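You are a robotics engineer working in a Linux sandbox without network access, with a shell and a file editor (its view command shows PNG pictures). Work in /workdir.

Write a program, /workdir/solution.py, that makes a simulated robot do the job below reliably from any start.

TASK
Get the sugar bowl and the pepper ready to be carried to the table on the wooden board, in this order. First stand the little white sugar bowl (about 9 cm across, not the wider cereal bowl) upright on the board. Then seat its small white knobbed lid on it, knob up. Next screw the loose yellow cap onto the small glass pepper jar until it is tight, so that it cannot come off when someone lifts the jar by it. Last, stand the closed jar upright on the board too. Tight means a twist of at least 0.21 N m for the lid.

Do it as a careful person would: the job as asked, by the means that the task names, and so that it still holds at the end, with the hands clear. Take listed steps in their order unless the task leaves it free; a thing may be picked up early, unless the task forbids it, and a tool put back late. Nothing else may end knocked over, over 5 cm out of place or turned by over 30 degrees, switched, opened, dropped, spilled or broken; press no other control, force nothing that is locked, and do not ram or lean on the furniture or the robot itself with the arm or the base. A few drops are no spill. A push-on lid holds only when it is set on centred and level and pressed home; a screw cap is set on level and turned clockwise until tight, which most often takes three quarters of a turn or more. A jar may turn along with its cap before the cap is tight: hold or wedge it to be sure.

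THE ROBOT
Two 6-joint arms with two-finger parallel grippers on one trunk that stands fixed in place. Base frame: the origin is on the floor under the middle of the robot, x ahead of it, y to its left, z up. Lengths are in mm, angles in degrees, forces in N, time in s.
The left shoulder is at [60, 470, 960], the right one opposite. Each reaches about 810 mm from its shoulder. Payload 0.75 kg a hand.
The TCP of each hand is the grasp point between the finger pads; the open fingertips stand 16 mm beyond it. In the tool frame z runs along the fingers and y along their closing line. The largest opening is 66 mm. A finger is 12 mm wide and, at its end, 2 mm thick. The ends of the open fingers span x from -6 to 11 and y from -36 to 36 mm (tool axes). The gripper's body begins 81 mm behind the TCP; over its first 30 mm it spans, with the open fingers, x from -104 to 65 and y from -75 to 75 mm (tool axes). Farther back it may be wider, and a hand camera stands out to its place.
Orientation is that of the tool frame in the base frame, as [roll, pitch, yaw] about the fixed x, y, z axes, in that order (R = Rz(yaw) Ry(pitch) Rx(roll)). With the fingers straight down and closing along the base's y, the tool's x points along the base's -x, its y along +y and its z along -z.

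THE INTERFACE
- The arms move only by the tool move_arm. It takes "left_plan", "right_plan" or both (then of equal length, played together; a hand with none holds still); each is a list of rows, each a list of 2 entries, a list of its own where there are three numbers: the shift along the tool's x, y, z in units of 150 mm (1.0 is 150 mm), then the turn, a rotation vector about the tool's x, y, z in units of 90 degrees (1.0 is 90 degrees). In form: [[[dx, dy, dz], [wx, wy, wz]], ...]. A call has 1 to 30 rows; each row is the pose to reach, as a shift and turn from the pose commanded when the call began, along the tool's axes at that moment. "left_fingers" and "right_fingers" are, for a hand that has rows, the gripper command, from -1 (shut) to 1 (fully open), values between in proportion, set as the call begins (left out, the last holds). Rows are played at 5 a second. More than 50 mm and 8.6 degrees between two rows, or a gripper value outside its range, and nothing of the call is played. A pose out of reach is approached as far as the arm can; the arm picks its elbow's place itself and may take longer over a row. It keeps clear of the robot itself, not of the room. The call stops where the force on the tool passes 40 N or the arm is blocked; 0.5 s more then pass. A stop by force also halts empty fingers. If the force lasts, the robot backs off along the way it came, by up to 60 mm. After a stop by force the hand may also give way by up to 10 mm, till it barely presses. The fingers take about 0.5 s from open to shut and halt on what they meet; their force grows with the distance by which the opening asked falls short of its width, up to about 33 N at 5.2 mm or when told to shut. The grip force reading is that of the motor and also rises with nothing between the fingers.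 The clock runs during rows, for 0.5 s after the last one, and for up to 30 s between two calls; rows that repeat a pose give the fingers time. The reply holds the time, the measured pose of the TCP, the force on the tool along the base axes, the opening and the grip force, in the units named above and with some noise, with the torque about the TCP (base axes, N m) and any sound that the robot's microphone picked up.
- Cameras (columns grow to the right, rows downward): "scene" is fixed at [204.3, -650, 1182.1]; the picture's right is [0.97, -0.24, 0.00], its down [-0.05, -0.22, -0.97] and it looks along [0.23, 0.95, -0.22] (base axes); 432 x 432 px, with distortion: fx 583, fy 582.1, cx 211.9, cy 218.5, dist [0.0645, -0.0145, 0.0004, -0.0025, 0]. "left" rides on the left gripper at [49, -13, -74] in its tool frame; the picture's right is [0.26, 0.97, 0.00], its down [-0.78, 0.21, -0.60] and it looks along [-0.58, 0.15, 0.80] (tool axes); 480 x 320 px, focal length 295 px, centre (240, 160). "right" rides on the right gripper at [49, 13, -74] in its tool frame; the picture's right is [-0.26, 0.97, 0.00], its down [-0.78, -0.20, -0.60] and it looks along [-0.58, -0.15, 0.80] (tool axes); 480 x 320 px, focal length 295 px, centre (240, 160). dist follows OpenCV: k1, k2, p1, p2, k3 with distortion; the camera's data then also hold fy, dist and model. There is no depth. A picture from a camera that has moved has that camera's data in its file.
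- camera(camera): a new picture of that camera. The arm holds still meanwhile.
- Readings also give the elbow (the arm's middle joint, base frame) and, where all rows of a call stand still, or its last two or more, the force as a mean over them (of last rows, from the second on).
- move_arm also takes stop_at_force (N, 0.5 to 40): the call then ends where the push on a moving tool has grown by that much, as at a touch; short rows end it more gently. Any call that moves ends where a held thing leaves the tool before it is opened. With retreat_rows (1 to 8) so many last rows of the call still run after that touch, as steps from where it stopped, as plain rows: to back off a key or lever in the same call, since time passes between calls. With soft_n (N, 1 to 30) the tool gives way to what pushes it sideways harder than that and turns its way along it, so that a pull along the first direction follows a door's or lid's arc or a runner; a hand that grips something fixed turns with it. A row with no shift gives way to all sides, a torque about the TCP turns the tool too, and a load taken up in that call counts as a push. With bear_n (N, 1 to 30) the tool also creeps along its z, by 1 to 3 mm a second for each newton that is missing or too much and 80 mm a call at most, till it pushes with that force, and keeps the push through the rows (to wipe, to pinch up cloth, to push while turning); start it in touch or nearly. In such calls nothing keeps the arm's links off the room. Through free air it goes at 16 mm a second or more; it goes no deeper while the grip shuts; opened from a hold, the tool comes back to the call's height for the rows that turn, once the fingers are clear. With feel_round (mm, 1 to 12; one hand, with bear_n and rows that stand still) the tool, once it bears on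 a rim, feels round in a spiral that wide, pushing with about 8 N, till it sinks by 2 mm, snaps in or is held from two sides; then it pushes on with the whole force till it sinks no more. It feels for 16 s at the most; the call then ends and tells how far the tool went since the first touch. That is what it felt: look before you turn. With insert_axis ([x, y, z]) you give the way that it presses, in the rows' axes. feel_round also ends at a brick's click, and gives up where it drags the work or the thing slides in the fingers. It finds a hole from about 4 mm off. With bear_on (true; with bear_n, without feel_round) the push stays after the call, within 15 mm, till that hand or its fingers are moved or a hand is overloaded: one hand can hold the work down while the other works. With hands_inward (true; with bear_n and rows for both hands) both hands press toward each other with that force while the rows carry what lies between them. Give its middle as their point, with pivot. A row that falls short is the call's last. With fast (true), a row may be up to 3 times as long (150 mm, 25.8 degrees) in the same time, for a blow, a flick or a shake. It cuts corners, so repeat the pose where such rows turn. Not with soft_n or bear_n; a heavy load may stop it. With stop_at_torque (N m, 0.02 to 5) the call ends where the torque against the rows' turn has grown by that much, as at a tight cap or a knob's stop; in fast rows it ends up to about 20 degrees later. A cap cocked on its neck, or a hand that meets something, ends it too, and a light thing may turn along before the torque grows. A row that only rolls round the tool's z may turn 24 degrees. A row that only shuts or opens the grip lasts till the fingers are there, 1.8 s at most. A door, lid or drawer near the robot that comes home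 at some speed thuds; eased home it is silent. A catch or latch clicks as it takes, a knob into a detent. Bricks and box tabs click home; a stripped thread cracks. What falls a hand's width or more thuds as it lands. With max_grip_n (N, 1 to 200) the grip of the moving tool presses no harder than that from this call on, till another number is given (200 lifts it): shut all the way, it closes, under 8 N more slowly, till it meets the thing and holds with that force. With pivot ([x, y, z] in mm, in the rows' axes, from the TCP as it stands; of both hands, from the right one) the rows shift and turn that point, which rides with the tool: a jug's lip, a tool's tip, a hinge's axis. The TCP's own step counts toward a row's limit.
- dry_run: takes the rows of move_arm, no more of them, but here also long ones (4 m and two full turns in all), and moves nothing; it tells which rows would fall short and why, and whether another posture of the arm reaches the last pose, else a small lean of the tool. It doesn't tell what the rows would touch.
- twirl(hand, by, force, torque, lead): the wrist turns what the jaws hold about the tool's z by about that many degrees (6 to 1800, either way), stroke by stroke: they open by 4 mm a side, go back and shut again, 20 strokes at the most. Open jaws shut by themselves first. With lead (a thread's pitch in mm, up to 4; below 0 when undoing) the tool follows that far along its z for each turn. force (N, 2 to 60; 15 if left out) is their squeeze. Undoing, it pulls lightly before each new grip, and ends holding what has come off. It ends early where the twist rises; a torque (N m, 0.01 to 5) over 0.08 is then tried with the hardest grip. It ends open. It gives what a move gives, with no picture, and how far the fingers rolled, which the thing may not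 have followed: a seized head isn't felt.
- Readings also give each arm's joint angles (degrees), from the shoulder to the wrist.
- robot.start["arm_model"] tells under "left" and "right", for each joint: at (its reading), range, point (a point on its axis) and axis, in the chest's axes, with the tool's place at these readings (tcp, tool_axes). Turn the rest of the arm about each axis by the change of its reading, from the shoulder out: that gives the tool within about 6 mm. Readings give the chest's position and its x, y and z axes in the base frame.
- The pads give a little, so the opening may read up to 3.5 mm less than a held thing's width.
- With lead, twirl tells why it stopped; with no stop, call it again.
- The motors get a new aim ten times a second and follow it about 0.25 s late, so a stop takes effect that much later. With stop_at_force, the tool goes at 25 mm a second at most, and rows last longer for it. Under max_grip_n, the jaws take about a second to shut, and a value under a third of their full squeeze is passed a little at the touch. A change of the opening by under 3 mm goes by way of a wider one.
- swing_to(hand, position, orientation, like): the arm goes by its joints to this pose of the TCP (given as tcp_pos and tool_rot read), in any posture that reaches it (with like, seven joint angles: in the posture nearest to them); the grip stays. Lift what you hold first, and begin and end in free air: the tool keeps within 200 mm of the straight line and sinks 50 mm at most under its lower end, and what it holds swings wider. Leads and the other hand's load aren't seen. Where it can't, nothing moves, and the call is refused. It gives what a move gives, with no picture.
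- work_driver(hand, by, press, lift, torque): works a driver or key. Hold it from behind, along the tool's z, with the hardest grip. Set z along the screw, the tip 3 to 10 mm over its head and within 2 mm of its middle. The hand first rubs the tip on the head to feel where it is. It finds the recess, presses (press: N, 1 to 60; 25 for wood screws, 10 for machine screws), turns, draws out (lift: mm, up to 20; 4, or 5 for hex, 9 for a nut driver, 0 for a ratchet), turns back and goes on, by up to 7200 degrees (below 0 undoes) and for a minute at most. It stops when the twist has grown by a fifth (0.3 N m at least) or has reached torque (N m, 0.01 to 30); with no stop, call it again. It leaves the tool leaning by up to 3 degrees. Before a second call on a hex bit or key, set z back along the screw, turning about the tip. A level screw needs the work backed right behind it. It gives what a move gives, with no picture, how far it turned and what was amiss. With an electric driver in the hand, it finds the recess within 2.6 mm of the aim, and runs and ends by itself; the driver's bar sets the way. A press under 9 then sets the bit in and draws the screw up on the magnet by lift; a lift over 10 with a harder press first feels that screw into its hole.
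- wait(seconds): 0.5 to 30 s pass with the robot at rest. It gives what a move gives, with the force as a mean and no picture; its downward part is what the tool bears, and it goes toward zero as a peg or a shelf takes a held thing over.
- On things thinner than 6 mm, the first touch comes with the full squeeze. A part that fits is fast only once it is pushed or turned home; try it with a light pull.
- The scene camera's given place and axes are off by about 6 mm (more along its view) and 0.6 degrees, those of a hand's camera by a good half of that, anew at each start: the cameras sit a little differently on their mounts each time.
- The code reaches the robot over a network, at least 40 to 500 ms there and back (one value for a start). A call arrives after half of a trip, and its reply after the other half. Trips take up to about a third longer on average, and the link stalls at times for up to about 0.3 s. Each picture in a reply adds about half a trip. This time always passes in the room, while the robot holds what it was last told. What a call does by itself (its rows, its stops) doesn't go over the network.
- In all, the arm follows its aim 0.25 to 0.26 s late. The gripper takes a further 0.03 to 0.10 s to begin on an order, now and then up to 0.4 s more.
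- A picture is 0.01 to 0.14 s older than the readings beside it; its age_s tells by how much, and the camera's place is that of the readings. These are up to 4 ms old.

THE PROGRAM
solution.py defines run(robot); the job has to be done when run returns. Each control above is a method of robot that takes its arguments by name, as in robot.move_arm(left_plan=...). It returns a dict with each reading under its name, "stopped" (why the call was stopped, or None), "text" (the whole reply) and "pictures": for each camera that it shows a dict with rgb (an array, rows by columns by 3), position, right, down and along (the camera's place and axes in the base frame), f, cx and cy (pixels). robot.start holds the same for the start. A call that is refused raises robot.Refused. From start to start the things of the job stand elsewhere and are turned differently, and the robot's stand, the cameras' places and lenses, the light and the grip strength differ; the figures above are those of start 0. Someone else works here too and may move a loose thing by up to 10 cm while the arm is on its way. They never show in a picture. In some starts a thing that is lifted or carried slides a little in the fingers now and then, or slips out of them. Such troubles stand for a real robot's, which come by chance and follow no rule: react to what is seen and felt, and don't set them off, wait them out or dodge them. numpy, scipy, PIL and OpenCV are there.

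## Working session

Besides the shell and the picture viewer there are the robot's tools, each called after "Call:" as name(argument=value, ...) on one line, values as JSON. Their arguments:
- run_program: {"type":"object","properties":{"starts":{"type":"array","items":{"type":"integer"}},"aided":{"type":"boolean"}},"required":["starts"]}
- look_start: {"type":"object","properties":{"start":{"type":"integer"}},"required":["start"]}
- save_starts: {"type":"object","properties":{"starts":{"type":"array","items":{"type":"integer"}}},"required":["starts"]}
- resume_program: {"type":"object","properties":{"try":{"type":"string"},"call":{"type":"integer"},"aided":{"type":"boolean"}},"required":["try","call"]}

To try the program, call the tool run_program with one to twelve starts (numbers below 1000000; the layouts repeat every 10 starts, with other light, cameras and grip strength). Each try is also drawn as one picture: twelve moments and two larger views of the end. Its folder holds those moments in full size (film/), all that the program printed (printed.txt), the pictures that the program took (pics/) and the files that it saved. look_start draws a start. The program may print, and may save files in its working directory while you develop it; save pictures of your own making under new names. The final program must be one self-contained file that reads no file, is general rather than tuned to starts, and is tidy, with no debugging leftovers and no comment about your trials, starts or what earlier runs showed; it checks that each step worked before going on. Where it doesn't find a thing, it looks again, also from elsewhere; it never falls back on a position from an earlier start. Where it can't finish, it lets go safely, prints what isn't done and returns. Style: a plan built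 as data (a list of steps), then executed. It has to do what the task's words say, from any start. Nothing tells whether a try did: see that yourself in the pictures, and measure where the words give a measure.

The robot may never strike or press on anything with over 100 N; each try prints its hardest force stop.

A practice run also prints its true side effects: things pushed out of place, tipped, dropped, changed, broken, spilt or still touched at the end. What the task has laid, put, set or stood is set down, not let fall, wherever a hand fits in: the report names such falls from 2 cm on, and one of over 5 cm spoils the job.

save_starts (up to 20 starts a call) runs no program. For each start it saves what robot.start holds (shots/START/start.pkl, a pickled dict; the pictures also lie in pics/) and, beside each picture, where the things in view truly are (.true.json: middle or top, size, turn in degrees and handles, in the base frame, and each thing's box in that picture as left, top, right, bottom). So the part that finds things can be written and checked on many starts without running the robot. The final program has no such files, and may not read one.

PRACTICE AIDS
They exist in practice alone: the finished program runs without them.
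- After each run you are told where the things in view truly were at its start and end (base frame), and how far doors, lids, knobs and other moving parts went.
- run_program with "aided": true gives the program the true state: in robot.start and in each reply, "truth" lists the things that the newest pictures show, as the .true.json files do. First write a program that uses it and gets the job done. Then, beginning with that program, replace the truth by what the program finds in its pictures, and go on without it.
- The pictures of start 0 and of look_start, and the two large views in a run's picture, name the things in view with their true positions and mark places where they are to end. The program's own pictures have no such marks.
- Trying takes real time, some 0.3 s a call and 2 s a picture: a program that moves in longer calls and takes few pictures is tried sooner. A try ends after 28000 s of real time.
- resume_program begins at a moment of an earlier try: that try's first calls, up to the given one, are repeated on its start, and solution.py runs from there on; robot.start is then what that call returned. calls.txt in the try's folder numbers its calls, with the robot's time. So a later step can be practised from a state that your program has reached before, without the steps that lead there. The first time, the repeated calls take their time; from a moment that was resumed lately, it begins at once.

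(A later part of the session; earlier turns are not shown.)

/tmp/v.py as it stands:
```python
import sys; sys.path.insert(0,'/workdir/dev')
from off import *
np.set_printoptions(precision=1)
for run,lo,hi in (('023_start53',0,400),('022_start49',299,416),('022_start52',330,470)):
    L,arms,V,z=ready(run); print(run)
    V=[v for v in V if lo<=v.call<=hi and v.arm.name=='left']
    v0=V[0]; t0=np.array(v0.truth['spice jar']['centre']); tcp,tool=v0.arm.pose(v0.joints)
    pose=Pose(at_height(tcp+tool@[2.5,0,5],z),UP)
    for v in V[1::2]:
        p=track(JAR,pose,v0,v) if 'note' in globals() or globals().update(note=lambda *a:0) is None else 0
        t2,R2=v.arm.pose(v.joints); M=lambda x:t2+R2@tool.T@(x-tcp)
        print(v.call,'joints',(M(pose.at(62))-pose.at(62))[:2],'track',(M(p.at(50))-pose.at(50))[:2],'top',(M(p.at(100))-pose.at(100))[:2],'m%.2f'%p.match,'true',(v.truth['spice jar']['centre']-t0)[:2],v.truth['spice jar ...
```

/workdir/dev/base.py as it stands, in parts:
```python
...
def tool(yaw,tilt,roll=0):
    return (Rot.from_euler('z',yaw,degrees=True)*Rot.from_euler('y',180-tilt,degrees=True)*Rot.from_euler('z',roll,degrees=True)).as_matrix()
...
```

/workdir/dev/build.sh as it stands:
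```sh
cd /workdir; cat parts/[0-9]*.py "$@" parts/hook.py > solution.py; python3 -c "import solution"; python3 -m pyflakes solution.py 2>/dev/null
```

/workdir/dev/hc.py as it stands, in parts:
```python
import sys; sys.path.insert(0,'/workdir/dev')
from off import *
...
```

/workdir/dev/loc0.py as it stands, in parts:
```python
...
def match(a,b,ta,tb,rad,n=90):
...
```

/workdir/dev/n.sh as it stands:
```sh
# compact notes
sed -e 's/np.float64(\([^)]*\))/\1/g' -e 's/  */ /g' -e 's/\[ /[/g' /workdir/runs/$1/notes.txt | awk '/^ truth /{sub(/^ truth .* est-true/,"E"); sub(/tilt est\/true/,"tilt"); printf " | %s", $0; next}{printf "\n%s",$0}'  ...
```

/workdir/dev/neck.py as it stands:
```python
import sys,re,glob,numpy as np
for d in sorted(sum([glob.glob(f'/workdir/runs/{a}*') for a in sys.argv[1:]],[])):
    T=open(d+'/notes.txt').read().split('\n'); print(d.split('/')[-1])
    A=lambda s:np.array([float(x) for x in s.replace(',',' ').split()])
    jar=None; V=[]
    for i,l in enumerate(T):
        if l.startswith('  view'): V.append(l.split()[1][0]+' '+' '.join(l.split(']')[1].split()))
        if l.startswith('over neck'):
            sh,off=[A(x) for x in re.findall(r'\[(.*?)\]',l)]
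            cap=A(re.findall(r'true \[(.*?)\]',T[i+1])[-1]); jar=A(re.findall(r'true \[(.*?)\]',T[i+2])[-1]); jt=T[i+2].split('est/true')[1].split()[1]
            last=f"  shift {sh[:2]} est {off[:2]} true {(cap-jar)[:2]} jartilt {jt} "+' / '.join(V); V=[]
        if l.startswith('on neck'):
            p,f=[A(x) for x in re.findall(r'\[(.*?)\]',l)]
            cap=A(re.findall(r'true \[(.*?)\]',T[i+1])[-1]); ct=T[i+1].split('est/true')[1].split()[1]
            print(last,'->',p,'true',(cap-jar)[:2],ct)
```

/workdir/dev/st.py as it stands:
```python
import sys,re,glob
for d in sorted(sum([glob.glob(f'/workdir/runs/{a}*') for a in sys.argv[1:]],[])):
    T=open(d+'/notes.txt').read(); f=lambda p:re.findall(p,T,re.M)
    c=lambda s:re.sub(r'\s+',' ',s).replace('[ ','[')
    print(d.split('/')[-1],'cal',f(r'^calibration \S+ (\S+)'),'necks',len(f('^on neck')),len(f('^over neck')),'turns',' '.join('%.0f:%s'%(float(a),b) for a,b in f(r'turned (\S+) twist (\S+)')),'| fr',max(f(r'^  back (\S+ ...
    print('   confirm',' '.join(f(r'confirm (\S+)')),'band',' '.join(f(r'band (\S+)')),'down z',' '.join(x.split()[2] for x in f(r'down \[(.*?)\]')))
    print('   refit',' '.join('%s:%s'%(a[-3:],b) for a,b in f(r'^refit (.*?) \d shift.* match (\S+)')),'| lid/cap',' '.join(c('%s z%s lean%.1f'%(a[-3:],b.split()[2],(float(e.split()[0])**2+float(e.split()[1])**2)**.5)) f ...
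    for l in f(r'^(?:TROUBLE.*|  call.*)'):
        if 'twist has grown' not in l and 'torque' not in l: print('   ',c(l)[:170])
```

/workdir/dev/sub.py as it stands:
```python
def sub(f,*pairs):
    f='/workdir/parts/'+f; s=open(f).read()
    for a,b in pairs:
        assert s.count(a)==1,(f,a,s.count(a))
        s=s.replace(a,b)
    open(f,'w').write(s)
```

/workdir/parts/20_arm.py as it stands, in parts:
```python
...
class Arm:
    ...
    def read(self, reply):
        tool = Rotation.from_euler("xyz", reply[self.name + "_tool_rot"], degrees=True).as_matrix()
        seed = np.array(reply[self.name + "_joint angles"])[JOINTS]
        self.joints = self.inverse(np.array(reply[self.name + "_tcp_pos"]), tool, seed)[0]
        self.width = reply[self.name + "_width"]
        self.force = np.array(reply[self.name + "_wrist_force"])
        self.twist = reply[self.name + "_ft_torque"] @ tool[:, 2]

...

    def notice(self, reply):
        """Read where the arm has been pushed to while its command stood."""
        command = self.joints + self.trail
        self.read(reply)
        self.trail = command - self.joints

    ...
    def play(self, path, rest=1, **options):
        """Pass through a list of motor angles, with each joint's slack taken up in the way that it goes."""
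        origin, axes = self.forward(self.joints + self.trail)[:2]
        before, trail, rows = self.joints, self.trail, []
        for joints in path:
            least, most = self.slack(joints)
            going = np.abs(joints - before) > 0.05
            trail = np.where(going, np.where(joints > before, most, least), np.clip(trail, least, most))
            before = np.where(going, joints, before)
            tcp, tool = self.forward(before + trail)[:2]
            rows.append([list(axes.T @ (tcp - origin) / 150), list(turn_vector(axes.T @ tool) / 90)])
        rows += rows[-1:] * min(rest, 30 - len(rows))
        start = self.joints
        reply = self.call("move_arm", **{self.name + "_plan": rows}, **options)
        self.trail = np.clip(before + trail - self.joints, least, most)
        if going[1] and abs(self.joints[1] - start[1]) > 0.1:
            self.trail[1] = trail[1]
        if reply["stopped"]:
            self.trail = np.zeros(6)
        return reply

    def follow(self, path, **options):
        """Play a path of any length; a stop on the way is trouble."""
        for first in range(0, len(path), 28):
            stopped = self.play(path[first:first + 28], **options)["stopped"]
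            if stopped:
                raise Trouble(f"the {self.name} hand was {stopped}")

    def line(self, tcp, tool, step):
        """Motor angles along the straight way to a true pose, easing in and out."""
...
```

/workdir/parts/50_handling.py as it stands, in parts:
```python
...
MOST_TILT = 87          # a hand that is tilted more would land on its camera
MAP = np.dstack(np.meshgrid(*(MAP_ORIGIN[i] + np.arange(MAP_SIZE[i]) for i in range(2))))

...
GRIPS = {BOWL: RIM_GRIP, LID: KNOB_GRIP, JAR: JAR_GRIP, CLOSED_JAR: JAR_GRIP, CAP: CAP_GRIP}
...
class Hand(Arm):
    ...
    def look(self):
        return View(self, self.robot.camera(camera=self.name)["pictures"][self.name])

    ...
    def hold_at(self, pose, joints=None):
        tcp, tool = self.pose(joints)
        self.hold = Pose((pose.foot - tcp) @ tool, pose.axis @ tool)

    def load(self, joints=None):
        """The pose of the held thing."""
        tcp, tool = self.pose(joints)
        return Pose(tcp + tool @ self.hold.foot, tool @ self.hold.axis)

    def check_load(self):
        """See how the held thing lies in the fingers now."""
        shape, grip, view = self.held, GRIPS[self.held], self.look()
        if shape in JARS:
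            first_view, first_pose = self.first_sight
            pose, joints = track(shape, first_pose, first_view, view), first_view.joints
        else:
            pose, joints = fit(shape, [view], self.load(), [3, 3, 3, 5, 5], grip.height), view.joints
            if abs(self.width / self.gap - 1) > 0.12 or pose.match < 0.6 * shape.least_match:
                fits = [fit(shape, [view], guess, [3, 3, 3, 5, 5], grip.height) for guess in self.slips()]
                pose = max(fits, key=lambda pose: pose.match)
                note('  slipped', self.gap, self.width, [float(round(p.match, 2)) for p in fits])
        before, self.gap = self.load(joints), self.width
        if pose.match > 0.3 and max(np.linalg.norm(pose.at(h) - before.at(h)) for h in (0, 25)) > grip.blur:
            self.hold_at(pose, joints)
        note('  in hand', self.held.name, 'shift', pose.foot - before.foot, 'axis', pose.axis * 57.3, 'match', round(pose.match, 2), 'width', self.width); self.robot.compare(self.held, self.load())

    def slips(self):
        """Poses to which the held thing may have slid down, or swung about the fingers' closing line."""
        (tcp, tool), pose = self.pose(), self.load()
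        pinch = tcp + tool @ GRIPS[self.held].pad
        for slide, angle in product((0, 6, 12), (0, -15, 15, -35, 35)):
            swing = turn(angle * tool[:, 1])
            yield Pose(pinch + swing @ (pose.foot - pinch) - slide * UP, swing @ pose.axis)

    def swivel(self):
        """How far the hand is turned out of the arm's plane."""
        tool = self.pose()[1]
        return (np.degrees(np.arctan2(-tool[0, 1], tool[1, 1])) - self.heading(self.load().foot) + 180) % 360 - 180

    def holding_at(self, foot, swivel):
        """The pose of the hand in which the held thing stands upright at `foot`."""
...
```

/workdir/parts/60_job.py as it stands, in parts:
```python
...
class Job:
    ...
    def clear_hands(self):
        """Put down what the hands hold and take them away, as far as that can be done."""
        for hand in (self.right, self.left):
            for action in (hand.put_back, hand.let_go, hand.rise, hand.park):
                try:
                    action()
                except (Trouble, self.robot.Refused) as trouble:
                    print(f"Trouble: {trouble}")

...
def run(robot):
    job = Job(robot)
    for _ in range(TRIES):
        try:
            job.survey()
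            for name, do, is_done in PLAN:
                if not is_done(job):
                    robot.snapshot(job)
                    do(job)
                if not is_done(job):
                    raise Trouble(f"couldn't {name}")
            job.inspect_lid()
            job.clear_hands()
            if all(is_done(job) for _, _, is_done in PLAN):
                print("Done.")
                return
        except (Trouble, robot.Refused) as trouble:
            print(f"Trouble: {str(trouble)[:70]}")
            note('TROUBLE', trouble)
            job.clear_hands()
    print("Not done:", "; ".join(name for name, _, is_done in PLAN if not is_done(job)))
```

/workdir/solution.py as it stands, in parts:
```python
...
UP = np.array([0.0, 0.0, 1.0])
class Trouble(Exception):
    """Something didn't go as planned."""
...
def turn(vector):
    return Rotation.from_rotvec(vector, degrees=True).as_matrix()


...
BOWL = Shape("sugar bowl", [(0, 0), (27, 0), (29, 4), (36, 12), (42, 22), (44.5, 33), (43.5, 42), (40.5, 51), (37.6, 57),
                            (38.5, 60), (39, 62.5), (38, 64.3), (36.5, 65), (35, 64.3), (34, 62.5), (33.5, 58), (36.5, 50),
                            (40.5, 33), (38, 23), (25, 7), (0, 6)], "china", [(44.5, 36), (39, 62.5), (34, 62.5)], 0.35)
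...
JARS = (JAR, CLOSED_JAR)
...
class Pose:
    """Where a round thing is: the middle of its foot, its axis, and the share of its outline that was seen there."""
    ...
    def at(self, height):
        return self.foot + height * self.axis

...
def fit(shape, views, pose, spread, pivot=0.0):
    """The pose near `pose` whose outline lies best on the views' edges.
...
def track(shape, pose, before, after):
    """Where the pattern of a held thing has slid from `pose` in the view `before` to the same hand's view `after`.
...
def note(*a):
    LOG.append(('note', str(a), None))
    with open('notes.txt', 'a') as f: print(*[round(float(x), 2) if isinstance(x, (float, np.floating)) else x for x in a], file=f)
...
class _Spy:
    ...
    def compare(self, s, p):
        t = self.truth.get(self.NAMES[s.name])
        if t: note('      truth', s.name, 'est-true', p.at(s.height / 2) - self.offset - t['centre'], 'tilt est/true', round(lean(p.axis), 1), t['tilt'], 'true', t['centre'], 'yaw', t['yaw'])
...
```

```bash
cd /workdir; echo 'note=lambda *a:None' >> dev/off.py; sed -i "s/ if 'note' in globals.*$//" /tmp/v.py; python3 /tmp/v.py | sed 's/  */ /g; s/\[ /[/g'
```

```text
023_start53
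13 joints [0.3 0.1] track [0.3 0. ] top [0.4 -0. ] m0.94 true [0. 0.] 0 yaw 82.0 w 41.3
19 joints [0.5 0.1] track [0.6 -0.1] top [0.6 -0.1] m0.95 true [0. 1.] 0 yaw 82.0 w 41.3
31 joints [0.4 0. ] track [0.5 -0.1] top [0.5 -0.1] m0.94 true [0. 0.] 0 yaw 82.0 w 41.3
37 joints [0.5 0.1] track [0.6 -0.1] top [0.6 -0. ] m0.92 true [0. 0.] 0 yaw 82.0 w 41.3
48 joints [0.6 0.1] track [0.6 0. ] top [0.7 0.1] m0.95 true [0. 1.] 0 yaw 82.0 w 41.3
63 joints [-2.2 -1.2] track [-3.2 0.7] top [-4.6 3.2] m0.51 true [-5. 5.] 0 yaw 99.0 w 39.6
69 joints [-2.3 -1.2] track [-3.4 1. ] top [-4.9 3.4] m0.52 true [-5. 5.] 0 yaw 98.0 w 39.6
80 joints [-2.9 -1.4] track [-3.8 0.2] top [-5.1 3.1] m0.53 true [-6. 5.] 0 yaw 99.0 w 39.7
86 joints [-2.1 -1.2] track [-3. 0.4] top [-4.3 3.3] m0.47 true [-6. 5.] 0 yaw 99.0 w 40.0
101 joints [-2. -1.] track [-2.6 0.3] top [-4.2 3. ] m0.51 true [-5. 5.] 0 yaw 98.0 w 40.0
114 joints [-2.1 -1.1] track [-2.7 0.1] top [-4.1 2.8] m0.52 true [-5. 5.] 0 yaw 98.0 w 40.0
120 joints [-3.6 -1.9] track [-3.2 -2.3] top [-5.3 0.3] m0.42 true [-7. 5.] 1 yaw 98.0 w 40.0
129 joints [-2.7 -1.3] track [-3.6 0.5] top [-5.1 3.4] m0.50 true [-6. 5.] 0 yaw 98.0 w 39.9
135 joints [-18.6 -9.5] track [-17.6 -11.4] top [-20.8 -8.3] m0.36 true [-21. -2.] 3 yaw 93.0 w 39.6
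022_start49
307 joints [0.1 -0. ] track [0.1 -0.1] top [0.1 -0. ] m0.97 true [0. 0.] 0 yaw -30.0 w 40.8
316 joints [0.1 -0. ] track [0.1 0.1] top [0.1 0.1] m0.97 true [0. 0.] 0 yaw -30.0 w 40.8
324 joints [0.4 0.1] track [0.4 -0.1] top [0.6 0.1] m0.94 true [0. 0.] 0 yaw -30.0 w 40.8
332 joints [-2. -1.1] track [-2.1 -0.9] top [-2.4 -0.6] m0.95 true [-3. -1.] 0 yaw -31.0 w 40.7
345 joints [-1.8 -1. ] track [-1.9 -0.8] top [-2.3 -0.5] m0.96 true [-3. -1.] 0 yaw -31.0 w 40.7
355 joints [-1.5 -0.9] track [-1.6 -0.8] top [-1.8 -0.4] m0.95 true [-2. -1.] 0 yaw -31.0 w 40.7
368 joints [-1.4 -0.8] track [-1.5 -0.5] top [-1.8 -0.1] m0.95 true [-2. 0.] 0 yaw -31.0 w 40.7
377 joints [-1.4 -0.8] track [-1.5 -0.6] top [-1.8 -0.3] m0.95 true [-2. 0.] 0 yaw -31.0 w 40.4
391 joints [-1.2 -0.7] track [-1.6 -0.3] top [-1.3 0.5] m0.89 true [-2. 0.] 1 yaw -31.0 w 40.4
399 joints [0.4 0.1] track [0.6 -0.4] top [0.5 0.4] m0.82 true [-1. 1.] 1 yaw -31.0 w 40.4
408 joints [-0.1 -0.2] track [-0.2 -0.1] top [-0.4 0.6] m0.84 true [-1. 0.] 0 yaw -31.0 w 40.3
022_start52
334 joints [0.2 0.2] track [0.2 0.1] top [0.4 0.2] m0.98 true [0. 0.] 0 yaw 119.0 w 40.6
347 joints [0.3 0.2] track [0.4 0.1] top [0.4 0.1] m0.91 true [0. 0.] 0 yaw 119.0 w 40.3
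357 joints [0.5 0.3] track [0.6 0.1] top [0.7 0.3] m0.91 true [0. 0.] 0 yaw 119.0 w 40.3
368 joints [0.4 0.2] track [0.5 0.1] top [0.5 0.2] m0.91 true [0. 0.] 0 yaw 119.0 w 40.3
383 joints [0.5 0.3] track [0.5 0.2] top [0.6 0.3] m0.91 true [0. 0.] 0 yaw 119.0 w 40.3
397 joints [0.4 0.2] track [0.4 0.1] top [0.5 0.2] m0.91 true [0. 0.] 0 yaw 119.0 w 40.3
409 joints [0.5 0.3] track [0.5 0.2] top [0.6 0.3] m0.91 true [0. 0.] 0 yaw 119.0 w 40.3
423 joints [-1.4 -1.1] track [-1.2 -1.3] top [-1.5 -1.2] m0.90 true [-2. -1.] 0 yaw 119.0 w 40.3
435 joints [-1.1 -1. ] track [-0.9 -1.3] top [-1.1 -1.1] m0.91 true [-2. -1.] 0 yaw 119.0 w 40.3
447 joints [-1. -1.] track [-0.8 -1.3] top [-1.1 -1. ] m0.90 true [-1. -1.] 0 yaw 119.0 w 40.3
459 joints [-0.6 -0.7] track [-0.5 -0.9] top [-0.7 -0.6] m0.91 true [-1. 0.] 0 yaw 119.0 w 40.3
470 joints [-0.3 -0.6] track [-0.2 -0.9] top [-0.4 -0.5] m0.91 true [-1. 0.] 0 yaw 119.0 w 40.3
```

```bash
cd /workdir; cat > /tmp/v.py <<'EOF'
import pickle,glob,os,numpy as np
for d in sorted(glob.glob('/workdir/runs/*')):
    if not os.path.exists(d+'/log.pkl'): continue
    L=[x for x in pickle.load(open(d+'/log.pkl','rb')) if x[2] is not None]
    for n,(name,k,o) in enumerate(L):
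        if 'left the tool' in str(o.get('stopped')):
            h='left' if 'left_plan' in k else 'right'
            g=max(i for i in range(n) if L[i][1].get(h+'_fingers',0)==-1)
            after=[t for _,_,oo in L[n+1:n+60] for t in (oo.get('truth') or []) if t['name']=='sugar bowl']
            print(d[-12:],n,h,'dt %.1f'%(o['t']-L[g][2]['t']),'w',L[g][2][h+'_width'],'g',L[g][2][h+'_grip_force'],np.round(L[g][2][h+'_tcp_pos']),'->',np.round(o[h+'_tcp_pos']),(after[-1]['centre'],after[-1]['tilt']) if after else None)
EOF
python3 /tmp/v.py; ls runs | wc -l
```

```text
s/007_start2 51 left dt 6.9 w 5.4 g 26.0 [421. -35. 916.] -> [430. 116. 959.] None
s/010_start2 78 left dt 5.3 w 18.7 g 25.4 [345.  -9. 886.] -> [370.  52. 922.] None
58Traceback (most recent call last):
  File "/tmp/v.py", line 4, in <module>
    L=[x for x in pickle.load(open(d+'/log.pkl','rb')) if x[2] is not None]
                  ~~~~~~~~~~~^^^^^^^^^^^^^^^^^^^^^^^^^
EOFError: Ran out of input
```

```bash
cd /workdir; sed -i 's/^    L=\[x for x in pickle.load(open(d+.\/log.pkl.,.rb.)) if x\[2\] is not None\]/    try: L=[x for x in pickle.load(open(d+"\/log.pkl","rb")) if x[2] is not None]\n    except Exception: print(d,"no log"); continue/' /tmp/v.py; python3 /tmp/v.py
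```

```text
s/007_start2 51 left dt 6.9 w 5.4 g 26.0 [421. -35. 916.] -> [430. 116. 959.] None
s/010_start2 78 left dt 5.3 w 18.7 g 25.4 [345.  -9. 886.] -> [370.  52. 922.] None
/workdir/runs/011_start5 no log
s/014_start1 47 left dt 10.3 w 7.0 g 32.8 [477. -63. 910.] -> [470.  14. 970.] ([477.0, 105.0, 904.0], 0)
s/014_start1 103 left dt 14.6 w 5.8 g 33.0 [458. -56. 913.] -> [450. 157. 970.] ([477.0, 105.0, 904.0], 0)
/019_start38 47 left dt 8.8 w 5.8 g 30.7 [420. -32. 917.] -> [424.  59. 948.] ([448.0, 440.0, 905.0], 0)
/021_start40 89 left dt 13.7 w 18.6 g 22.9 [352. -56. 889.] -> [386.  77. 920.] ([455.0, 362.0, 904.0], 0)
/022_start52 50 left dt 14.1 w 5.2 g 32.9 [421. -34. 916.] -> [430.  63. 969.] ([467.0, 318.0, 905.0], 2)
```

```bash
cd /workdir; sh dev/build.sh; cp -r parts /tmp/parts_024
```

```text
(no output)
```

Call:
run_program(starts=[50,54,55,56,59,62], aided=true)

```text
start 50: the program ran to its end; ended at 594 s after 318 calls; force stops 0; side effects: none; picture: runs/024_start50/film.png
truly, at the start (base frame, mm): sugar bowl middle [494.0, -21.0, 882.0], turned -104.0 degrees; chopping board top [422.0, 305.0, 872.0], turned 90.0 degrees; sugar bowl lid middle [349.0, -64.0, 868.0], turned -107.0 degrees; spice jar middle [457.0, -116.0, 900.0], turned -84.0 degrees; wooden board middle [422.0, 305.0, 861.0], turned 90.0 degrees; lid middle [430.0, -190.0, 859.0], turned 90.0 degrees; kitchen scale tare button middle [624.0, 255.0, 869.0], slid to -0.0 (shut 0.0, open 2.0); cereal bowl middle [640.0, 90.0, 884.0], turned -90.0 degrees; spoon middle [600.0, -130.0, 859.0], turned 94.0 degrees; top bench drawer middle [511.0, 129.0, 706.0], slid to 0.0 (shut 0.0, open 400.0)
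truly, at the end (base frame, mm): sugar bowl middle [438.0, 373.0, 904.0], turned -86.0 degrees; chopping board top [422.0, 305.0, 872.0], turned 90.0 degrees; sugar bowl lid middle [438.0, 373.0, 948.0], turned -60.0 degrees; spice jar middle [409.0, 212.0, 922.0], turned -72.0 degrees; lid middle [409.0, 212.0, 967.0], turned -142.0 degrees; wooden board middle [422.0, 305.0, 861.0], turned 90.0 degrees; lid middle [650.0, 485.0, 1014.0], turned -90.0 degrees; rice jar middle [650.0, 485.0, 934.0], turned -90.0 degrees; tongs middle [595.0, -564.0, 865.0], turned 90.0 degrees; mug middle [650.0, -350.0, 897.0], turned 150.0 degrees; kitchen scale tare button middle [624.0, 255.0, 869.0], slid to -0.0 (shut 0.0, open 2.0)
truly, parts that move: kitchen scale tare button slides from 0 (shut) to 2 (open) mm: -0 at the start, -0 to -0 on the way, -0 at the end; top bench drawer slides from 0 (shut) to 400 (open) mm: 0 at the start, 0 to 0 on the way, 0 at the end; rice cooker heat dial turns from 210 (shut) to 0 (open) degrees: 210 at the start, 210 to 210 on the way, 210 at the end
Trouble: the sugar bowl isn't where it should be
Done.

start 54: the program ran to its end; ended at 546 s after 287 calls; force stops 0; side effects: none; picture: runs/024_start54/film.png
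truly, at the start (base frame, mm): sugar bowl middle [439.0, 51.0, 882.0], turned 2.0 degrees; chopping board top [435.0, 300.0, 872.0], turned 90.0 degrees; sugar bowl lid middle [331.0, 40.0, 868.0], turned 6.0 degrees; spice jar middle [345.0, -81.0, 900.0], turned 143.0 degrees; wooden board middle [435.0, 300.0, 861.0], turned 90.0 degrees; lid middle [430.0, -140.0, 859.0], turned 90.0 degrees; kitchen scale tare button middle [624.0, 305.0, 869.0], slid to -0.0 (shut 0.0, open 2.0); cereal bowl middle [640.0, 140.0, 884.0], turned -90.0 degrees; spoon middle [600.0, -80.0, 859.0], turned 94.0 degrees; top bench drawer middle [511.0, 179.0, 706.0], slid to 0.0 (shut 0.0, open 400.0); kitchen scale middle [710.0, 360.0, 859.0], turned -90.0 degrees
truly, at the end (base frame, mm): sugar bowl middle [461.0, 361.0, 904.0], turned 40.0 degrees; chopping board top [435.0, 300.0, 872.0], turned 90.0 degrees; sugar bowl lid middle [461.0, 361.0, 948.0], turned 50.0 degrees; spice jar middle [429.0, 211.0, 922.0], turned 167.0 degrees; lid middle [429.0, 211.0, 967.0], turned -107.0 degrees; wooden board middle [435.0, 300.0, 861.0], turned 90.0 degrees; tongs middle [596.0, -514.0, 865.0], turned 90.0 degrees; kitchen scale tare button middle [624.0, 305.0, 869.0], slid to -0.0 (shut 0.0, open 2.0); rice jar middle [650.0, 535.0, 934.0], turned -90.0 degrees; mug middle [650.0, -300.0, 897.0], turned 150.0 degrees
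truly, parts that move: kitchen scale tare button slides from 0 (shut) to 2 (open) mm: -0 at the start, -0 to -0 on the way, -0 at the end; top bench drawer slides from 0 (shut) to 400 (open) mm: 0 at the start, 0 to 0 on the way, 0 at the end; rice cooker heat dial turns from 210 (shut) to 0 (open) degrees: 210 at the start, 210 to 210 on the way, 210 at the end
Trouble: the sugar bowl isn't where it was
Done.

start 55: the program ran to its end; ended at 514 s after 282 calls; force stops 0; side effects: none; picture: runs/024_start55/film.png
truly, at the start (base frame, mm): sugar bowl middle [500.0, 0.0, 882.0], turned 90.0 degrees; chopping board top [435.0, 250.0, 872.0], turned 90.0 degrees; sugar bowl lid middle [351.0, 3.0, 868.0], turned -175.0 degrees; spice jar middle [343.0, -160.0, 900.0], turned 54.0 degrees; wooden board middle [435.0, 250.0, 861.0], turned 90.0 degrees; lid middle [430.0, -190.0, 859.0], turned 90.0 degrees; kitchen scale tare button middle [624.0, 255.0, 869.0], slid to -0.0 (shut 0.0, open 2.0); cereal bowl middle [640.0, 90.0, 884.0], turned -90.0 degrees; spoon middle [600.0, -130.0, 859.0], turned 94.0 degrees; top bench drawer middle [511.0, 129.0, 706.0], slid to 0.0 (shut 0.0, open 400.0)
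truly, at the end (base frame, mm): sugar bowl middle [472.0, 311.0, 904.0], turned 115.0 degrees; chopping board top [435.0, 250.0, 872.0], turned 90.0 degrees; sugar bowl lid middle [471.0, 312.0, 948.0], turned -138.0 degrees; spice jar middle [422.0, 162.0, 922.0], turned 75.0 degrees; lid middle [422.0, 162.0, 967.0], turned -174.0 degrees; wooden board middle [435.0, 250.0, 861.0], turned 90.0 degrees; rice jar middle [650.0, 485.0, 934.0], turned -90.0 degrees; tongs middle [595.0, -564.0, 865.0], turned 90.0 degrees; kitchen scale tare button middle [624.0, 255.0, 869.0], slid to -0.0 (shut 0.0, open 2.0); mug middle [650.0, -350.0, 897.0], turned 150.0 degrees
truly, parts that move: kitchen scale tare button slides from 0 (shut) to 2 (open) mm: -0 at the start, -0 to -0 on the way, -0 at the end; top bench drawer slides from 0 (shut) to 400 (open) mm: 0 at the start, 0 to 0 on the way, 0 at the end; rice cooker heat dial turns from 210 (shut) to 0 (open) degrees: 210 at the start, 210 to 210 on the way, 210 at the end
Done.

start 56: the program ran to its end; ended at 534 s after 254 calls; force stops 0; side effects: none; picture: runs/024_start56/film.png
truly, at the start (base frame, mm): sugar bowl middle [550.0, 50.0, 882.0], turned 90.0 degrees; chopping board top [485.0, 300.0, 872.0], turned 90.0 degrees; sugar bowl lid middle [435.0, 24.0, 868.0], turned 179.0 degrees; spice jar middle [389.0, -119.0, 900.0], turned 72.0 degrees; wooden board middle [485.0, 300.0, 861.0], turned 90.0 degrees; lid middle [480.0, -140.0, 859.0], turned 90.0 degrees; kitchen scale tare button middle [674.0, 305.0, 869.0], slid to -0.0 (shut 0.0, open 2.0); cereal bowl middle [690.0, 140.0, 884.0], turned -90.0 degrees; top bench drawer middle [561.0, 179.0, 706.0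], slid to 0.0 (shut 0.0, open 400.0)
truly, at the end (base frame, mm): sugar bowl middle [518.0, 358.0, 904.0], turned 114.0 degrees; chopping board top [485.0, 300.0, 872.0], turned 90.0 degrees; sugar bowl lid middle [518.0, 358.0, 948.0], turned -145.0 degrees; spice jar middle [469.0, 207.0, 922.0], turned 100.0 degrees; lid middle [469.0, 207.0, 967.0], turned 148.0 degrees; wooden board middle [485.0, 300.0, 861.0], turned 90.0 degrees
truly, parts that move: kitchen scale tare button slides from 0 (shut) to 2 (open) mm: -0 at the start, -0 to -0 on the way, -0 at the end; top bench drawer slides from 0 (shut) to 400 (open) mm: 0 at the start, 0 to 0 on the way, 0 at the end; rice cooker heat dial turns from 210 (shut) to 0 (open) degrees: 210 at the start, 210 to 210 on the way, 210 at the end; middle bench drawer slides from 0 (shut) to 400 (open) mm: 0 at the start, 0 to 0 on the way, 0 at the end
Done.

start 59: the program ran to its end; ended at 691 s after 318 calls; force stops 0; side effects: none; picture: runs/024_start59/film.png
truly, at the start (base frame, mm): sugar bowl middle [477.0, -110.0, 882.0], turned 88.0 degrees; chopping board top [435.0, 250.0, 872.0], turned 90.0 degrees; sugar bowl lid middle [362.0, -38.0, 868.0], turned 173.0 degrees; spice jar middle [367.0, -178.0, 900.0], turned -32.0 degrees; lid middle [430.0, -190.0, 859.0], turned 90.0 degrees; wooden board middle [435.0, 250.0, 861.0], turned 90.0 degrees; spoon middle [600.0, -130.0, 859.0], turned 94.0 degrees; cereal bowl middle [640.0, 90.0, 884.0], turned -90.0 degrees; top bench drawer middle [511.0, 129.0, 706.0], slid to 0.0 (shut 0.0, open 400.0); kitchen scale tare button middle [624.0, 255.0, 869.0], slid to -0.0 (shut 0.0, open 2.0); mug middle [650.0, -350.0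, 897.0], turned 150.0 degrees; rice cooker heat dial middle [713.0, -130.0, 902.0], turned to 210.0 degrees (shut 210.0, open 0.0)
truly, at the end (base frame, mm): sugar bowl middle [472.0, 309.0, 904.0], turned 93.0 degrees; chopping board top [435.0, 250.0, 872.0], turned 90.0 degrees; sugar bowl lid middle [472.0, 309.0, 948.0], turned -149.0 degrees; spice jar middle [425.0, 154.0, 922.0], turned -13.0 degrees; lid middle [425.0, 154.0, 967.0], turned -175.0 degrees; wooden board middle [435.0, 250.0, 861.0], turned 90.0 degrees; lid middle [650.0, 485.0, 1014.0], turned -90.0 degrees; rice jar middle [650.0, 485.0, 934.0], turned -90.0 degrees; tongs middle [596.0, -564.0, 865.0], turned 90.0 degrees; mug middle [650.0, -350.0, 897.0], turned 150.0 degrees; kitchen scale tare button middle [624.0, 255.0, 869.0], slid to -0.0 (shut 0.0, open 2.0)
truly, parts that move: top bench drawer slides from 0 (shut) to 400 (open) mm: 0 at the start, 0 to 0 on the way, 0 at the end; kitchen scale tare button slides from 0 (shut) to 2 (open) mm: -0 at the start, -0 to -0 on the way, -0 at the end; rice cooker heat dial turns from 210 (shut) to 0 (open) degrees: 210 at the start, 210 to 210 on the way, 210 at the end; middle bench drawer slides from 0 (shut) to 400 (open) mm: 0 at the start, 0 to 0 on the way, 0 at the end
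Trouble: the sugar bowl isn't where it was
Done.

start 62: the program ran to its end; ended at 465 s after 253 calls; force stops 0; side effects: none; picture: runs/024_start62/film.png
truly, at the start (base frame, mm): sugar bowl middle [448.0, -17.0, 882.0], turned -91.0 degrees; chopping board top [435.0, 250.0, 872.0], turned 90.0 degrees; sugar bowl lid middle [344.0, -11.0, 868.0], turned 178.0 degrees; spice jar middle [386.0, -121.0, 900.0], turned 119.0 degrees; lid middle [430.0, -190.0, 859.0], turned 90.0 degrees; wooden board middle [435.0, 250.0, 861.0], turned 90.0 degrees; spoon middle [600.0, -130.0, 859.0], turned 94.0 degrees; cereal bowl middle [640.0, 90.0, 884.0], turned -90.0 degrees; top bench drawer middle [511.0, 129.0, 706.0], slid to 0.0 (shut 0.0, open 400.0); kitchen scale tare button middle [624.0, 255.0, 869.0], slid to -0.0 (shut 0.0, open 2.0)
truly, at the end (base frame, mm): sugar bowl middle [470.0, 318.0, 904.0], turned -58.0 degrees; chopping board top [435.0, 250.0, 872.0], turned 90.0 degrees; sugar bowl lid middle [470.0, 318.0, 948.0], turned -149.0 degrees; spice jar middle [424.0, 154.0, 922.0], turned 131.0 degrees; lid middle [424.0, 154.0, 967.0], turned -155.0 degrees; wooden board middle [435.0, 250.0, 861.0], turned 90.0 degrees; rice jar middle [650.0, 485.0, 934.0], turned -90.0 degrees; tongs middle [595.0, -564.0, 865.0], turned 90.0 degrees; mug middle [650.0, -350.0, 897.0], turned 150.0 degrees; kitchen scale tare button middle [624.0, 255.0, 869.0], slid to -0.0 (shut 0.0, open 2.0)
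truly, parts that move: top bench drawer slides from 0 (shut) to 400 (open) mm: 0 at the start, 0 to 0 on the way, 0 at the end; kitchen scale tare button slides from 0 (shut) to 2 (open) mm: -0 at the start, -0 to -0 on the way, -0 at the end; rice cooker heat dial turns from 210 (shut) to 0 (open) degrees: 210 at the start, 210 to 210 on the way, 210 at the end
Done.
```

```bash
cd /workdir; python3 dev/st.py 024; python3 dev/neck.py 024 | cut -c1-170; grep -h slipped runs/024*/notes.txt; sh dev/n.sh 024_start50 220 | grep -v '^ find' | sed -n '/transfer left sugar bowl /,/transfer left sugar bowl.s/p' | head -50
```

```text
024_start50 cal ['0.17'] necks 1 1 turns 120:0.08 120:0.13 29:0.4 | fr 0.06 real ['827']
   confirm 0.79 0.71 0.9 0.8 0.91 0.89 band 0.62 1.0 0.64 0.99 0.67 0.98 0.64 0.96 down z 12.5 0. -0.1 0.4
   refit owl:0.29 lid:0.74 jar:0.44 jar:0.6 cap:0.87 jar:0.52 cap:0.71 lid:0.73 | lid/cap lid z-0.4 lean1.0 cap z-0.6 lean0.2 cap z-3. lean0.4 lid z0.1 lean1.0
    TROUBLE the sugar bowl isn't where it should be
024_start54 cal ['0.2'] necks 1 1 turns 120:0.14 119:0.1 41:0.41 | fr 0.06 real ['795']
   confirm 0.21 0.56 0.71 0.88 0.88 0.9 0.88 band 0.9 0.97 0.89 0.97 0.9 0.92 0.9 0.96 down z 3.3 6.3 2.7
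   refit owl:0.46 lid:0.71 jar:0.35 jar:0.51 cap:0.84 jar:0.6 cap:0.75 lid:0.69 | lid/cap lid z3.2 lean0.6 cap z-1.5 lean1.6 cap z0.6 lean0.3 lid z0.1 lean1.3
    TROUBLE the sugar bowl isn't where it was
024_start55 cal ['0.11'] necks 3 3 turns 120:0.08 119:0.03 32:0.37 | fr 0.05 real ['776']
   confirm 0.81 0.67 0.91 0.91 0.85 0.78 band 0.93 0.94 0.95 0.91 0.95 0.95 0.95 0.99 down z 1.8 0.6 2.1
   refit owl:0.55 lid:0.76 jar:0.41 jar:0.48 cap:0.83 jar:0.43 cap:0.78 lid:0.75 | lid/cap lid z0.7 lean0.9 cap z-1.8 lean1.1 cap z-1.8 lean0.9 lid z-0.4 lean0.6
024_start56 cal ['0.13'] necks 1 1 turns 120:0.04 120:0.09 37:0.44 | fr 0.05 real ['778']
   confirm 0.72 0.74 0.85 0.92 0.79 0.86 band 0.93 0.99 0.95 0.98 0.96 0.97 0.93 0.98 down z 0.1 1.2 0.3
   refit owl:0.57 lid:0.62 jar:0.42 jar:0.6 cap:0.87 jar:0.55 cap:0.85 lid:0.66 | lid/cap lid z0.6 lean1.0 cap z-0.8 lean0.6 cap z-1.3 lean1.4 lid z0.1 lean1.2
024_start59 cal ['0.27'] necks 1 1 turns 120:0.03 120:0.09 27:0.39 | fr 0.06 real ['893']
   confirm 0.2 0.81 0.72 0.97 0.79 0.84 0.82 band 0.72 0.94 0.73 0.96 0.69 0.96 0.69 1.0 down z 3.4 2.9 0.1 1.3
   refit owl:0.61 lid:0.79 jar:0.38 jar:0.67 cap:0.91 jar:0.67 cap:0.83 lid:0.79 | lid/cap lid z1.8 lean0.5 cap z0.1 lean0.6 cap z-0.7 lean1.3 lid z0.2 lean0.6
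    TROUBLE the sugar bowl isn't where it was
024_start62 cal ['0.19'] necks 1 1 turns 120:0.06 120:0.11 34:0.43 | fr 0.05 real ['707']
   confirm 0.58 0.63 0.9 0.87 0.94 0.9 band 0.81 0.9 0.81 0.91 0.82 0.95 0.73 1.0 down z 3.2 2.5 2.3
   refit owl:0.52 lid:0.62 jar:0.42 jar:0.58 cap:0.82 jar:0.56 cap:0.69 lid:0.65 | lid/cap lid z2.1 lean0.9 cap z-0.7 lean0.9 cap z-0.6 lean1.3 lid z-0.1 lean0.9
024_start50
  shift [0. 0.] est [ 0. -2.] true [ 0. -1.] jartilt 0  -> [-0.7 -1.9 89.5] true [0. 0.] 0
024_start54
  shift [0. 0.] est [ 1.  -1.2] true [0. 0.] jartilt 1  -> [ 0.9 -0.6 88. ] true [0. 1.] 2
024_start55
  shift [0. 0.] est [ 0.6 -1.3] true [ 1. -1.] jartilt 0  -> [ 2.6 -1.2 98. ] true [3. 0.] 0
  shift [1.8 0. ] est [ 1.  -1.5] true [ 2. -1.] jartilt 0  -> [ 1. -2. 97.] true [ 1. -1.] 4
  shift [-1.8  0. ] est [-1.2 -0.7] true [0. 0.] jartilt 0  -> [-1.7 -0.9 87.1] true [-1.  0.] 4
024_start56
  shift [0. 0.] est [-0.5 -0.3] true [0. 0.] jartilt 1  -> [-0.2 -1.  88. ] true [0. 0.] 1
024_start59
  shift [0. 0.] est [ 0.9 -2.8] true [ 1. -2.] jartilt 0  -> [ 0.5 -1.6 88.4] true [ 0. -1.] 5
024_start62
  shift [0. 0.] est [ 0.7 -1.1] true [1. 0.] jartilt 0  -> [-0.2 -1.5 87.9] true [1. 0.] 1
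  slipped 5.4 3.7 [0.19, 0.14, 0.1, 0.28, 0.0, 0.18, 0.3, 0.19, 0.33, 0.0, 0.21, 0.31, 0.16, 0.37, 0.0]
transfer left sugar bowl [494.8 -25.2 849.5] -> [455. 360. 871.5] [35, 0, -36.3] 0
 confirm 0.79
take sugar bowl [35, 0, -36.3] shift [-1.3 0.7 1.9] match 0.79 | E [-0.4 0.4 2.4] tilt 0.0 0 true [494.0, -21.0, 882.0] yaw -104.0
 confirm 0.71
take sugar bowl [35, 0, -36.3] shift [-1.1 0.6 1.5] match 0.71 | E [-0.3 0.3 2. ] tilt 0.0 0 true [494.0, -21.0, 882.0] yaw -104.0
 at grasp [0.2 0.6 0.1]
 width 5.4 moved by grip [0.7 -0.7 -0.1]
 in hand sugar bowl shift [4.4 3. 1.3] axis [-4. -3.4 57.1] match 0.55 width 5.4 | E [-0.9 0.9 -1. ] tilt 5.2 6 true [496.0, -22.0, 897.0] yaw -106.0
 carry cost [77, 71, 64, 57, 51, 44, 51, 100, 139, 166, 183] 50
 slipped 5.4 3.7 [0.19, 0.14, 0.1, 0.28, 0.0, 0.18, 0.3, 0.19, 0.33, 0.0, 0.21, 0.31, 0.16, 0.37, 0.0]
 in hand sugar bowl shift [27. -11. -0.] axis [-24.4 13.8 50. ] match 0.37 width 3.7 | E [16.7 6.8 14.3] tilt 29.3 16 true [479.0, 106.0, 910.0] yaw -97.0
 carry cost [94, 87, 81, 74, 67, 61, 67, 93, 126, 161, 182] 38
 in hand sugar bowl shift [-2.8 3.9 -0.1] axis [3.6 -1.2 57.2] match 0.26 width 3.4 | E [22.3 6. 7.1] tilt 0.7 29 true [460.0, 232.0, 921.0] yaw -86.0
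 carry cost [77, 71, 64, 57, 51, 44, 51, 59, 84, 110, 137] 24
 in hand sugar bowl shift [-2.6 5. 2.2] axis [2.7 -2.1 57.2] match 0.23 width 3.4 | E [21.7 11.2 6.9] tilt 0.6 29 true [435.0, 352.0, 921.0] yaw -72.0
 over [1.3 -5.9 12.5] [-3.2 -10.5 25. ]
 down [1.3 -5.9 12.5] [-3.2 -10.5 25. ]
refit sugar bowl 3 shift [-12.4 14.4 0. ] axis [0. 0. 57.3] match 0.29 | E [7. -0.6 0.5] tilt 0.0 0 true [437.0, 373.0, 904.0] yaw -85.0
TROUBLE the sugar bowl isn't where it should be
front 298.0 board [425. 299.] 87927
found cereal bowl [643.7 83.9 849.5] 0.62 | E [3.7 -2.2 0. ] tilt 0.0 0 true [640.0, 90.0, 884.0] yaw -90.0
found sugar bowl [442.3 369.3 871.5] 0.66 | E [5.4 0.2 0.5] tilt 0.0 0 true [437.0, 373.0, 904.0] yaw -85.0
found sugar bowl's lid [349. -67.2 849.5] 0.88 | E [0.1 0.7 0. ] tilt 0.0 0 true [349.0, -64.0, 868.0] yaw -107.0
found pepper jar [456.2 -120.2 849.5] 0.54 | E [-0.7 -0.3 0. ] tilt 0.0 0 true [457.0, -116.0, 900.0] yaw -84.0
found yellow cap [428.5 -193.8 849.5] 0.75 | E [-1.5 0.1 0. ] tilt 0.0 0 true [430.0, -190.0, 859.0] yaw 90.0
snapshot 109
transfer left sugar bowl's lid [349. -67.2 849.5] -> [442.3 369.3 929.5] [20, 0, 0] 0
```

```bash
cd /workdir; cat > /tmp/e3.py <<'EOF'
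import sys; sys.path.insert(0,'/workdir/dev')
from sub import sub
s=open('/workdir/parts/50_handling.py').read()
a=s.index('    def check_load('); b=s.index('    def swivel(self)')
s=s[:a]+'''    def check_load(self):
        """See how the held thing lies in the fingers now."""
        shape, grip, joints = self.held, GRIPS[self.held], self.joints
        if shape in JARS:
            view, first_pose = self.first_sight
            pose, joints = track(shape, first_pose, view, self.look()), view.joints
        elif shape is BOWL and self.width < self.gap - 0.6:
            # The fingers have slid toward its thin lip. One view doesn't tell how far, so allow for the most.
            pose = replace(self.load(), foot=self.load().foot - max(SLIDES) * UP, match=1.0)
            note('  slipped', self.gap, self.width)
        else:
            views, spread = [self.look()], [3, 3, 3, 5, 5]
            pose = fit(shape, views, self.load(), spread, grip.height)
            if shape is not BOWL and pose.match < 0.6 * shape.least_match:
                pose = max((fit(shape, views, guess, spread, grip.height) for guess in self.slips()),
                           key=lambda pose: pose.match)
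                note('  slipped', pose.match)
        before, self.gap = self.load(joints), self.width
        if pose.match > 0.3 and max(np.linalg.norm(pose.at(h) - before.at(h)) for h in (0, 25)) > grip.blur:
            self.hold_at(pose, joints)
        note('  in hand', self.held.name, 'shift', pose.foot - before.foot, 'axis', pose.axis * 57.3, 'match', round(pose.match, 2), 'width', self.width); self.robot.compare(self.held, self.load())

    def slips(self):
        """Poses to which the held thing may have slid down, or swung about the fingers' closing line."""
        (tcp, tool), pose = self.pose(), self.load()
        pinch = tcp + tool @ GRIPS[self.held].pad
        for slide, angle in product(SLIDES, SWINGS):
            swing = turn(angle * tool[:, 1])
            yield Pose(pinch + swing @ (pose.foot - pinch) - slide * UP, swing @ pose.axis)

'''+s[b:]
open('/workdir/parts/50_handling.py','w').write(s)
sub('50_handling.py',
('''MAP = np.dstack(''','''SLIDES, SWINGS = (0, 6, 12), (0, -15, 15, -35, 35)      # by which a thing may move in the fingers
MAP = np.dstack('''))
sub('60_job.py',
('''print(f"Trouble: {str(trouble)[:70]}")''','''print(f"Trouble: {trouble}")'''))
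sub('20_arm.py',
('''            stopped = self.play(path[first:first + 28], **options)["stopped"]
            if stopped:
                raise Trouble(f"the {self.name} hand was {stopped}")
''','''            self.check(self.play(path[first:first + 28]))
'''),
('def follow(self, path, **options):','def follow(self, path):'),
('''            if reply["stopped"]:
                raise Trouble(f"the {self.name} hand was {reply['stopped']}")
            return
''','''            self.check(reply)
            return
'''),
('''    def notice(self, reply):
''','''    def check(self, reply):
        if reply["stopped"]:
            raise Trouble(f"the {self.name} hand was {reply['stopped'].split(';')[0]}")

    def notice(self, reply):
'''))
EOF
python3 /tmp/e3.py
cat > dev/final.py <<'EOF'
"""parts -> tidy solution.py"""
import glob,re,ast
src=''.join(open(f).read().rstrip('\n')+'\n\n\n' for f in sorted(glob.glob('/workdir/parts/[0-9]*.py')))
out=[l for l in src.split('\n') if not re.match(r'\s*(note\(|self\.robot\.(compare|gauge|calibrated|snapshot)\(|robot\.snapshot\(|for s, p in found\.items\(\): note)',l)]
src='\n'.join(out).rstrip('\n')+'\n'
ast.parse(src)
assert not re.search(r'\bnote\(|snapshot|compare\(|gauge|truth',src)
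open('/workdir/solution.py','w').write(src)
for i,l in enumerate(src.split('\n'),1):
    if len(l)>120: print(i,len(l),l)
print(src.count('\n'),'lines')
EOF
python3 dev/final.py; python3 -m pyflakes solution.py
```

```text
286 122 FINGER = np.array([(x, y, z) for xs, ys, z in (((-3, 8), (0, 2), 17), ((-26, 21), (6, 27), -45)) for x in xs for y in ys])
296 121         self.lens = np.array([[picture["f"], 0, picture["cx"] - 0.5], [0, picture["f"], picture["cy"] - 0.5], [0, 0, 1]])
314 122         return cv2.remap(image, pixels.reshape(-1, *pixels.shape[-2:]), None, cv2.INTER_LINEAR).reshape(pixels.shape[:-1])
335 121         return cv2.GaussianBlur(self.rgb / np.float32(np.median(counter, 0) if len(counter) > 500 else 150), (0, 0), 0.7)
342 121         spots = cv2.morphologyEx(cv2.GaussianBlur(self.grey, (0, 0), 0.6), cv2.MORPH_BLACKHAT, np.ones((5, 5), np.uint8))
348 126                 "wood": ramp(warm, 0.22, 0.34) * ramp(light, 0.35, 0.5) * ramp(green / (red + 0.05), 0.4, 0.5) * (1 - yellow),
448 123         r, z = (gaussian_filter1d(np.interp(np.arange(0, along[-1], 0.5), along, c), 1, mode="nearest") for c in corners.T)
475 121 BOWL = Shape("sugar bowl", [(0, 0), (27, 0), (29, 4), (36, 12), (42, 22), (44.5, 33), (43.5, 42), (40.5, 51), (37.6, 57),
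476 123                             (38.5, 60), (39, 62.5), (38, 64.3), (36.5, 65), (35, 64.3), (34, 62.5), (33.5, 58), (36.5, 50),
478 126 LID = Shape("sugar bowl's lid", [(0, 0), (32, 0), (32, 7), (38.5, 7), (39.2, 8.5), (38.5, 10), (26, 14.5), (9, 18), (5.3, 21),
481 125 JAR = Shape("pepper jar", [(0, 0), (21.5, 0), (21.5, 72), (20, 77), (17, 81), (17, 96), (16, 100), (13.7, 100), (13.7, 74.5),
487 140 CEREAL_BOWL = Shape("cereal bowl", [(0, 0), (35, 0), (58, 22), (70, 45), (75, 67), (73, 68), (71, 66), (66, 45), (54, 24), (32, 6), (0, 5)],
525 122     strips = cv2.remap(layers, grid.reshape(len(grid), -1, 2), None, cv2.INTER_LINEAR).reshape(*grid.shape[:3], 4).mean(2)
541 123         evidence, rates = (np.vstack(part) for part in zip(*(edge_evidence(v, shape, pose, centre, reach) for v in views)))
564 122     detail = cv2.blur(np.abs(cv2.GaussianBlur(view.grey, (0, 0), 0.8) - cv2.GaussianBlur(view.grey, (0, 0), 2.5)), (5, 5))
568 128         share = view.sample(looks_right * view.clear, np.array([pose.at(height) + radius * front for height in heights])).mean()
605 143         layers, known = view.from_above(np.dstack([view.cues[layers_of], np.log(view.colour[..., 2] + 0.1), view.clear]).astype(np.float32), z)
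607 130         gx, gy = (cv2.Sobel(cv2.GaussianBlur(layers[..., 1], (0, 0), 0.8), -1, *order, scale=1 / 8) for order in ((1, 0), (0, 1)))
620 126         mean = lambda layer, kernel, size: cv2.filter2D(layer, -1, kernel) / (cv2.filter2D(seen, -1, size) + 0.5 * size.sum())
713 122     """What is known of the counter: its height and front edge, the board's area on the map and the pose of each thing."""
836 121         """The first of the goals to which this hand can move a thing, the pinch for it and the swivel there; or None."""
943 122             feet = np.array([at_height(start + s * (goal - start) + np.sin(np.pi * s) * bend * across, self.counter.level)
952 121         return next((way for _, way in ways if all(self.posture(*pose) is not None for pose in way[1:-1:3])), ways[0][1])
1009 123 NECK_SEARCH = [np.zeros(3)] + [radius * direction(angle) for radius in (1.8, 3.4) for angle in (0, 180, 60, 240, 120, 300)]
1048 122         top, counter.board = extent(views, "stone", counter.level), extent(views, "wood", counter.level + BOARD_THICKNESS)
1056 121             found[BOWL] = replace(fit(BOWL, views, Pose(lid.foot - LID_SEAT * UP, UP), [3, 3, 0, 0, 0]), match=lid.match)
1128 140         spots = self.counter.spots(shape, False, lambda places: span(places, foot) + 4 * np.maximum(span(places, hand.shoulder) - handy, 0))
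1170 146             left.go(*left.pinch(HOLDING_GRIP, self.poses[jar].at(HOLDING_GRIP.height), *HOLDING_GRIP.tilts, left.swivel(), 0), step=4, within=1.5)
1217 126         return self.right.pinch(TURNING_GRIP, self.poses[CLOSED_JAR].at(CAP_SEAT + 2 + TURNING_GRIP.height), 0, STROKE / 2, 0)
1347 lines
python3.13: No module named pyflakes
```

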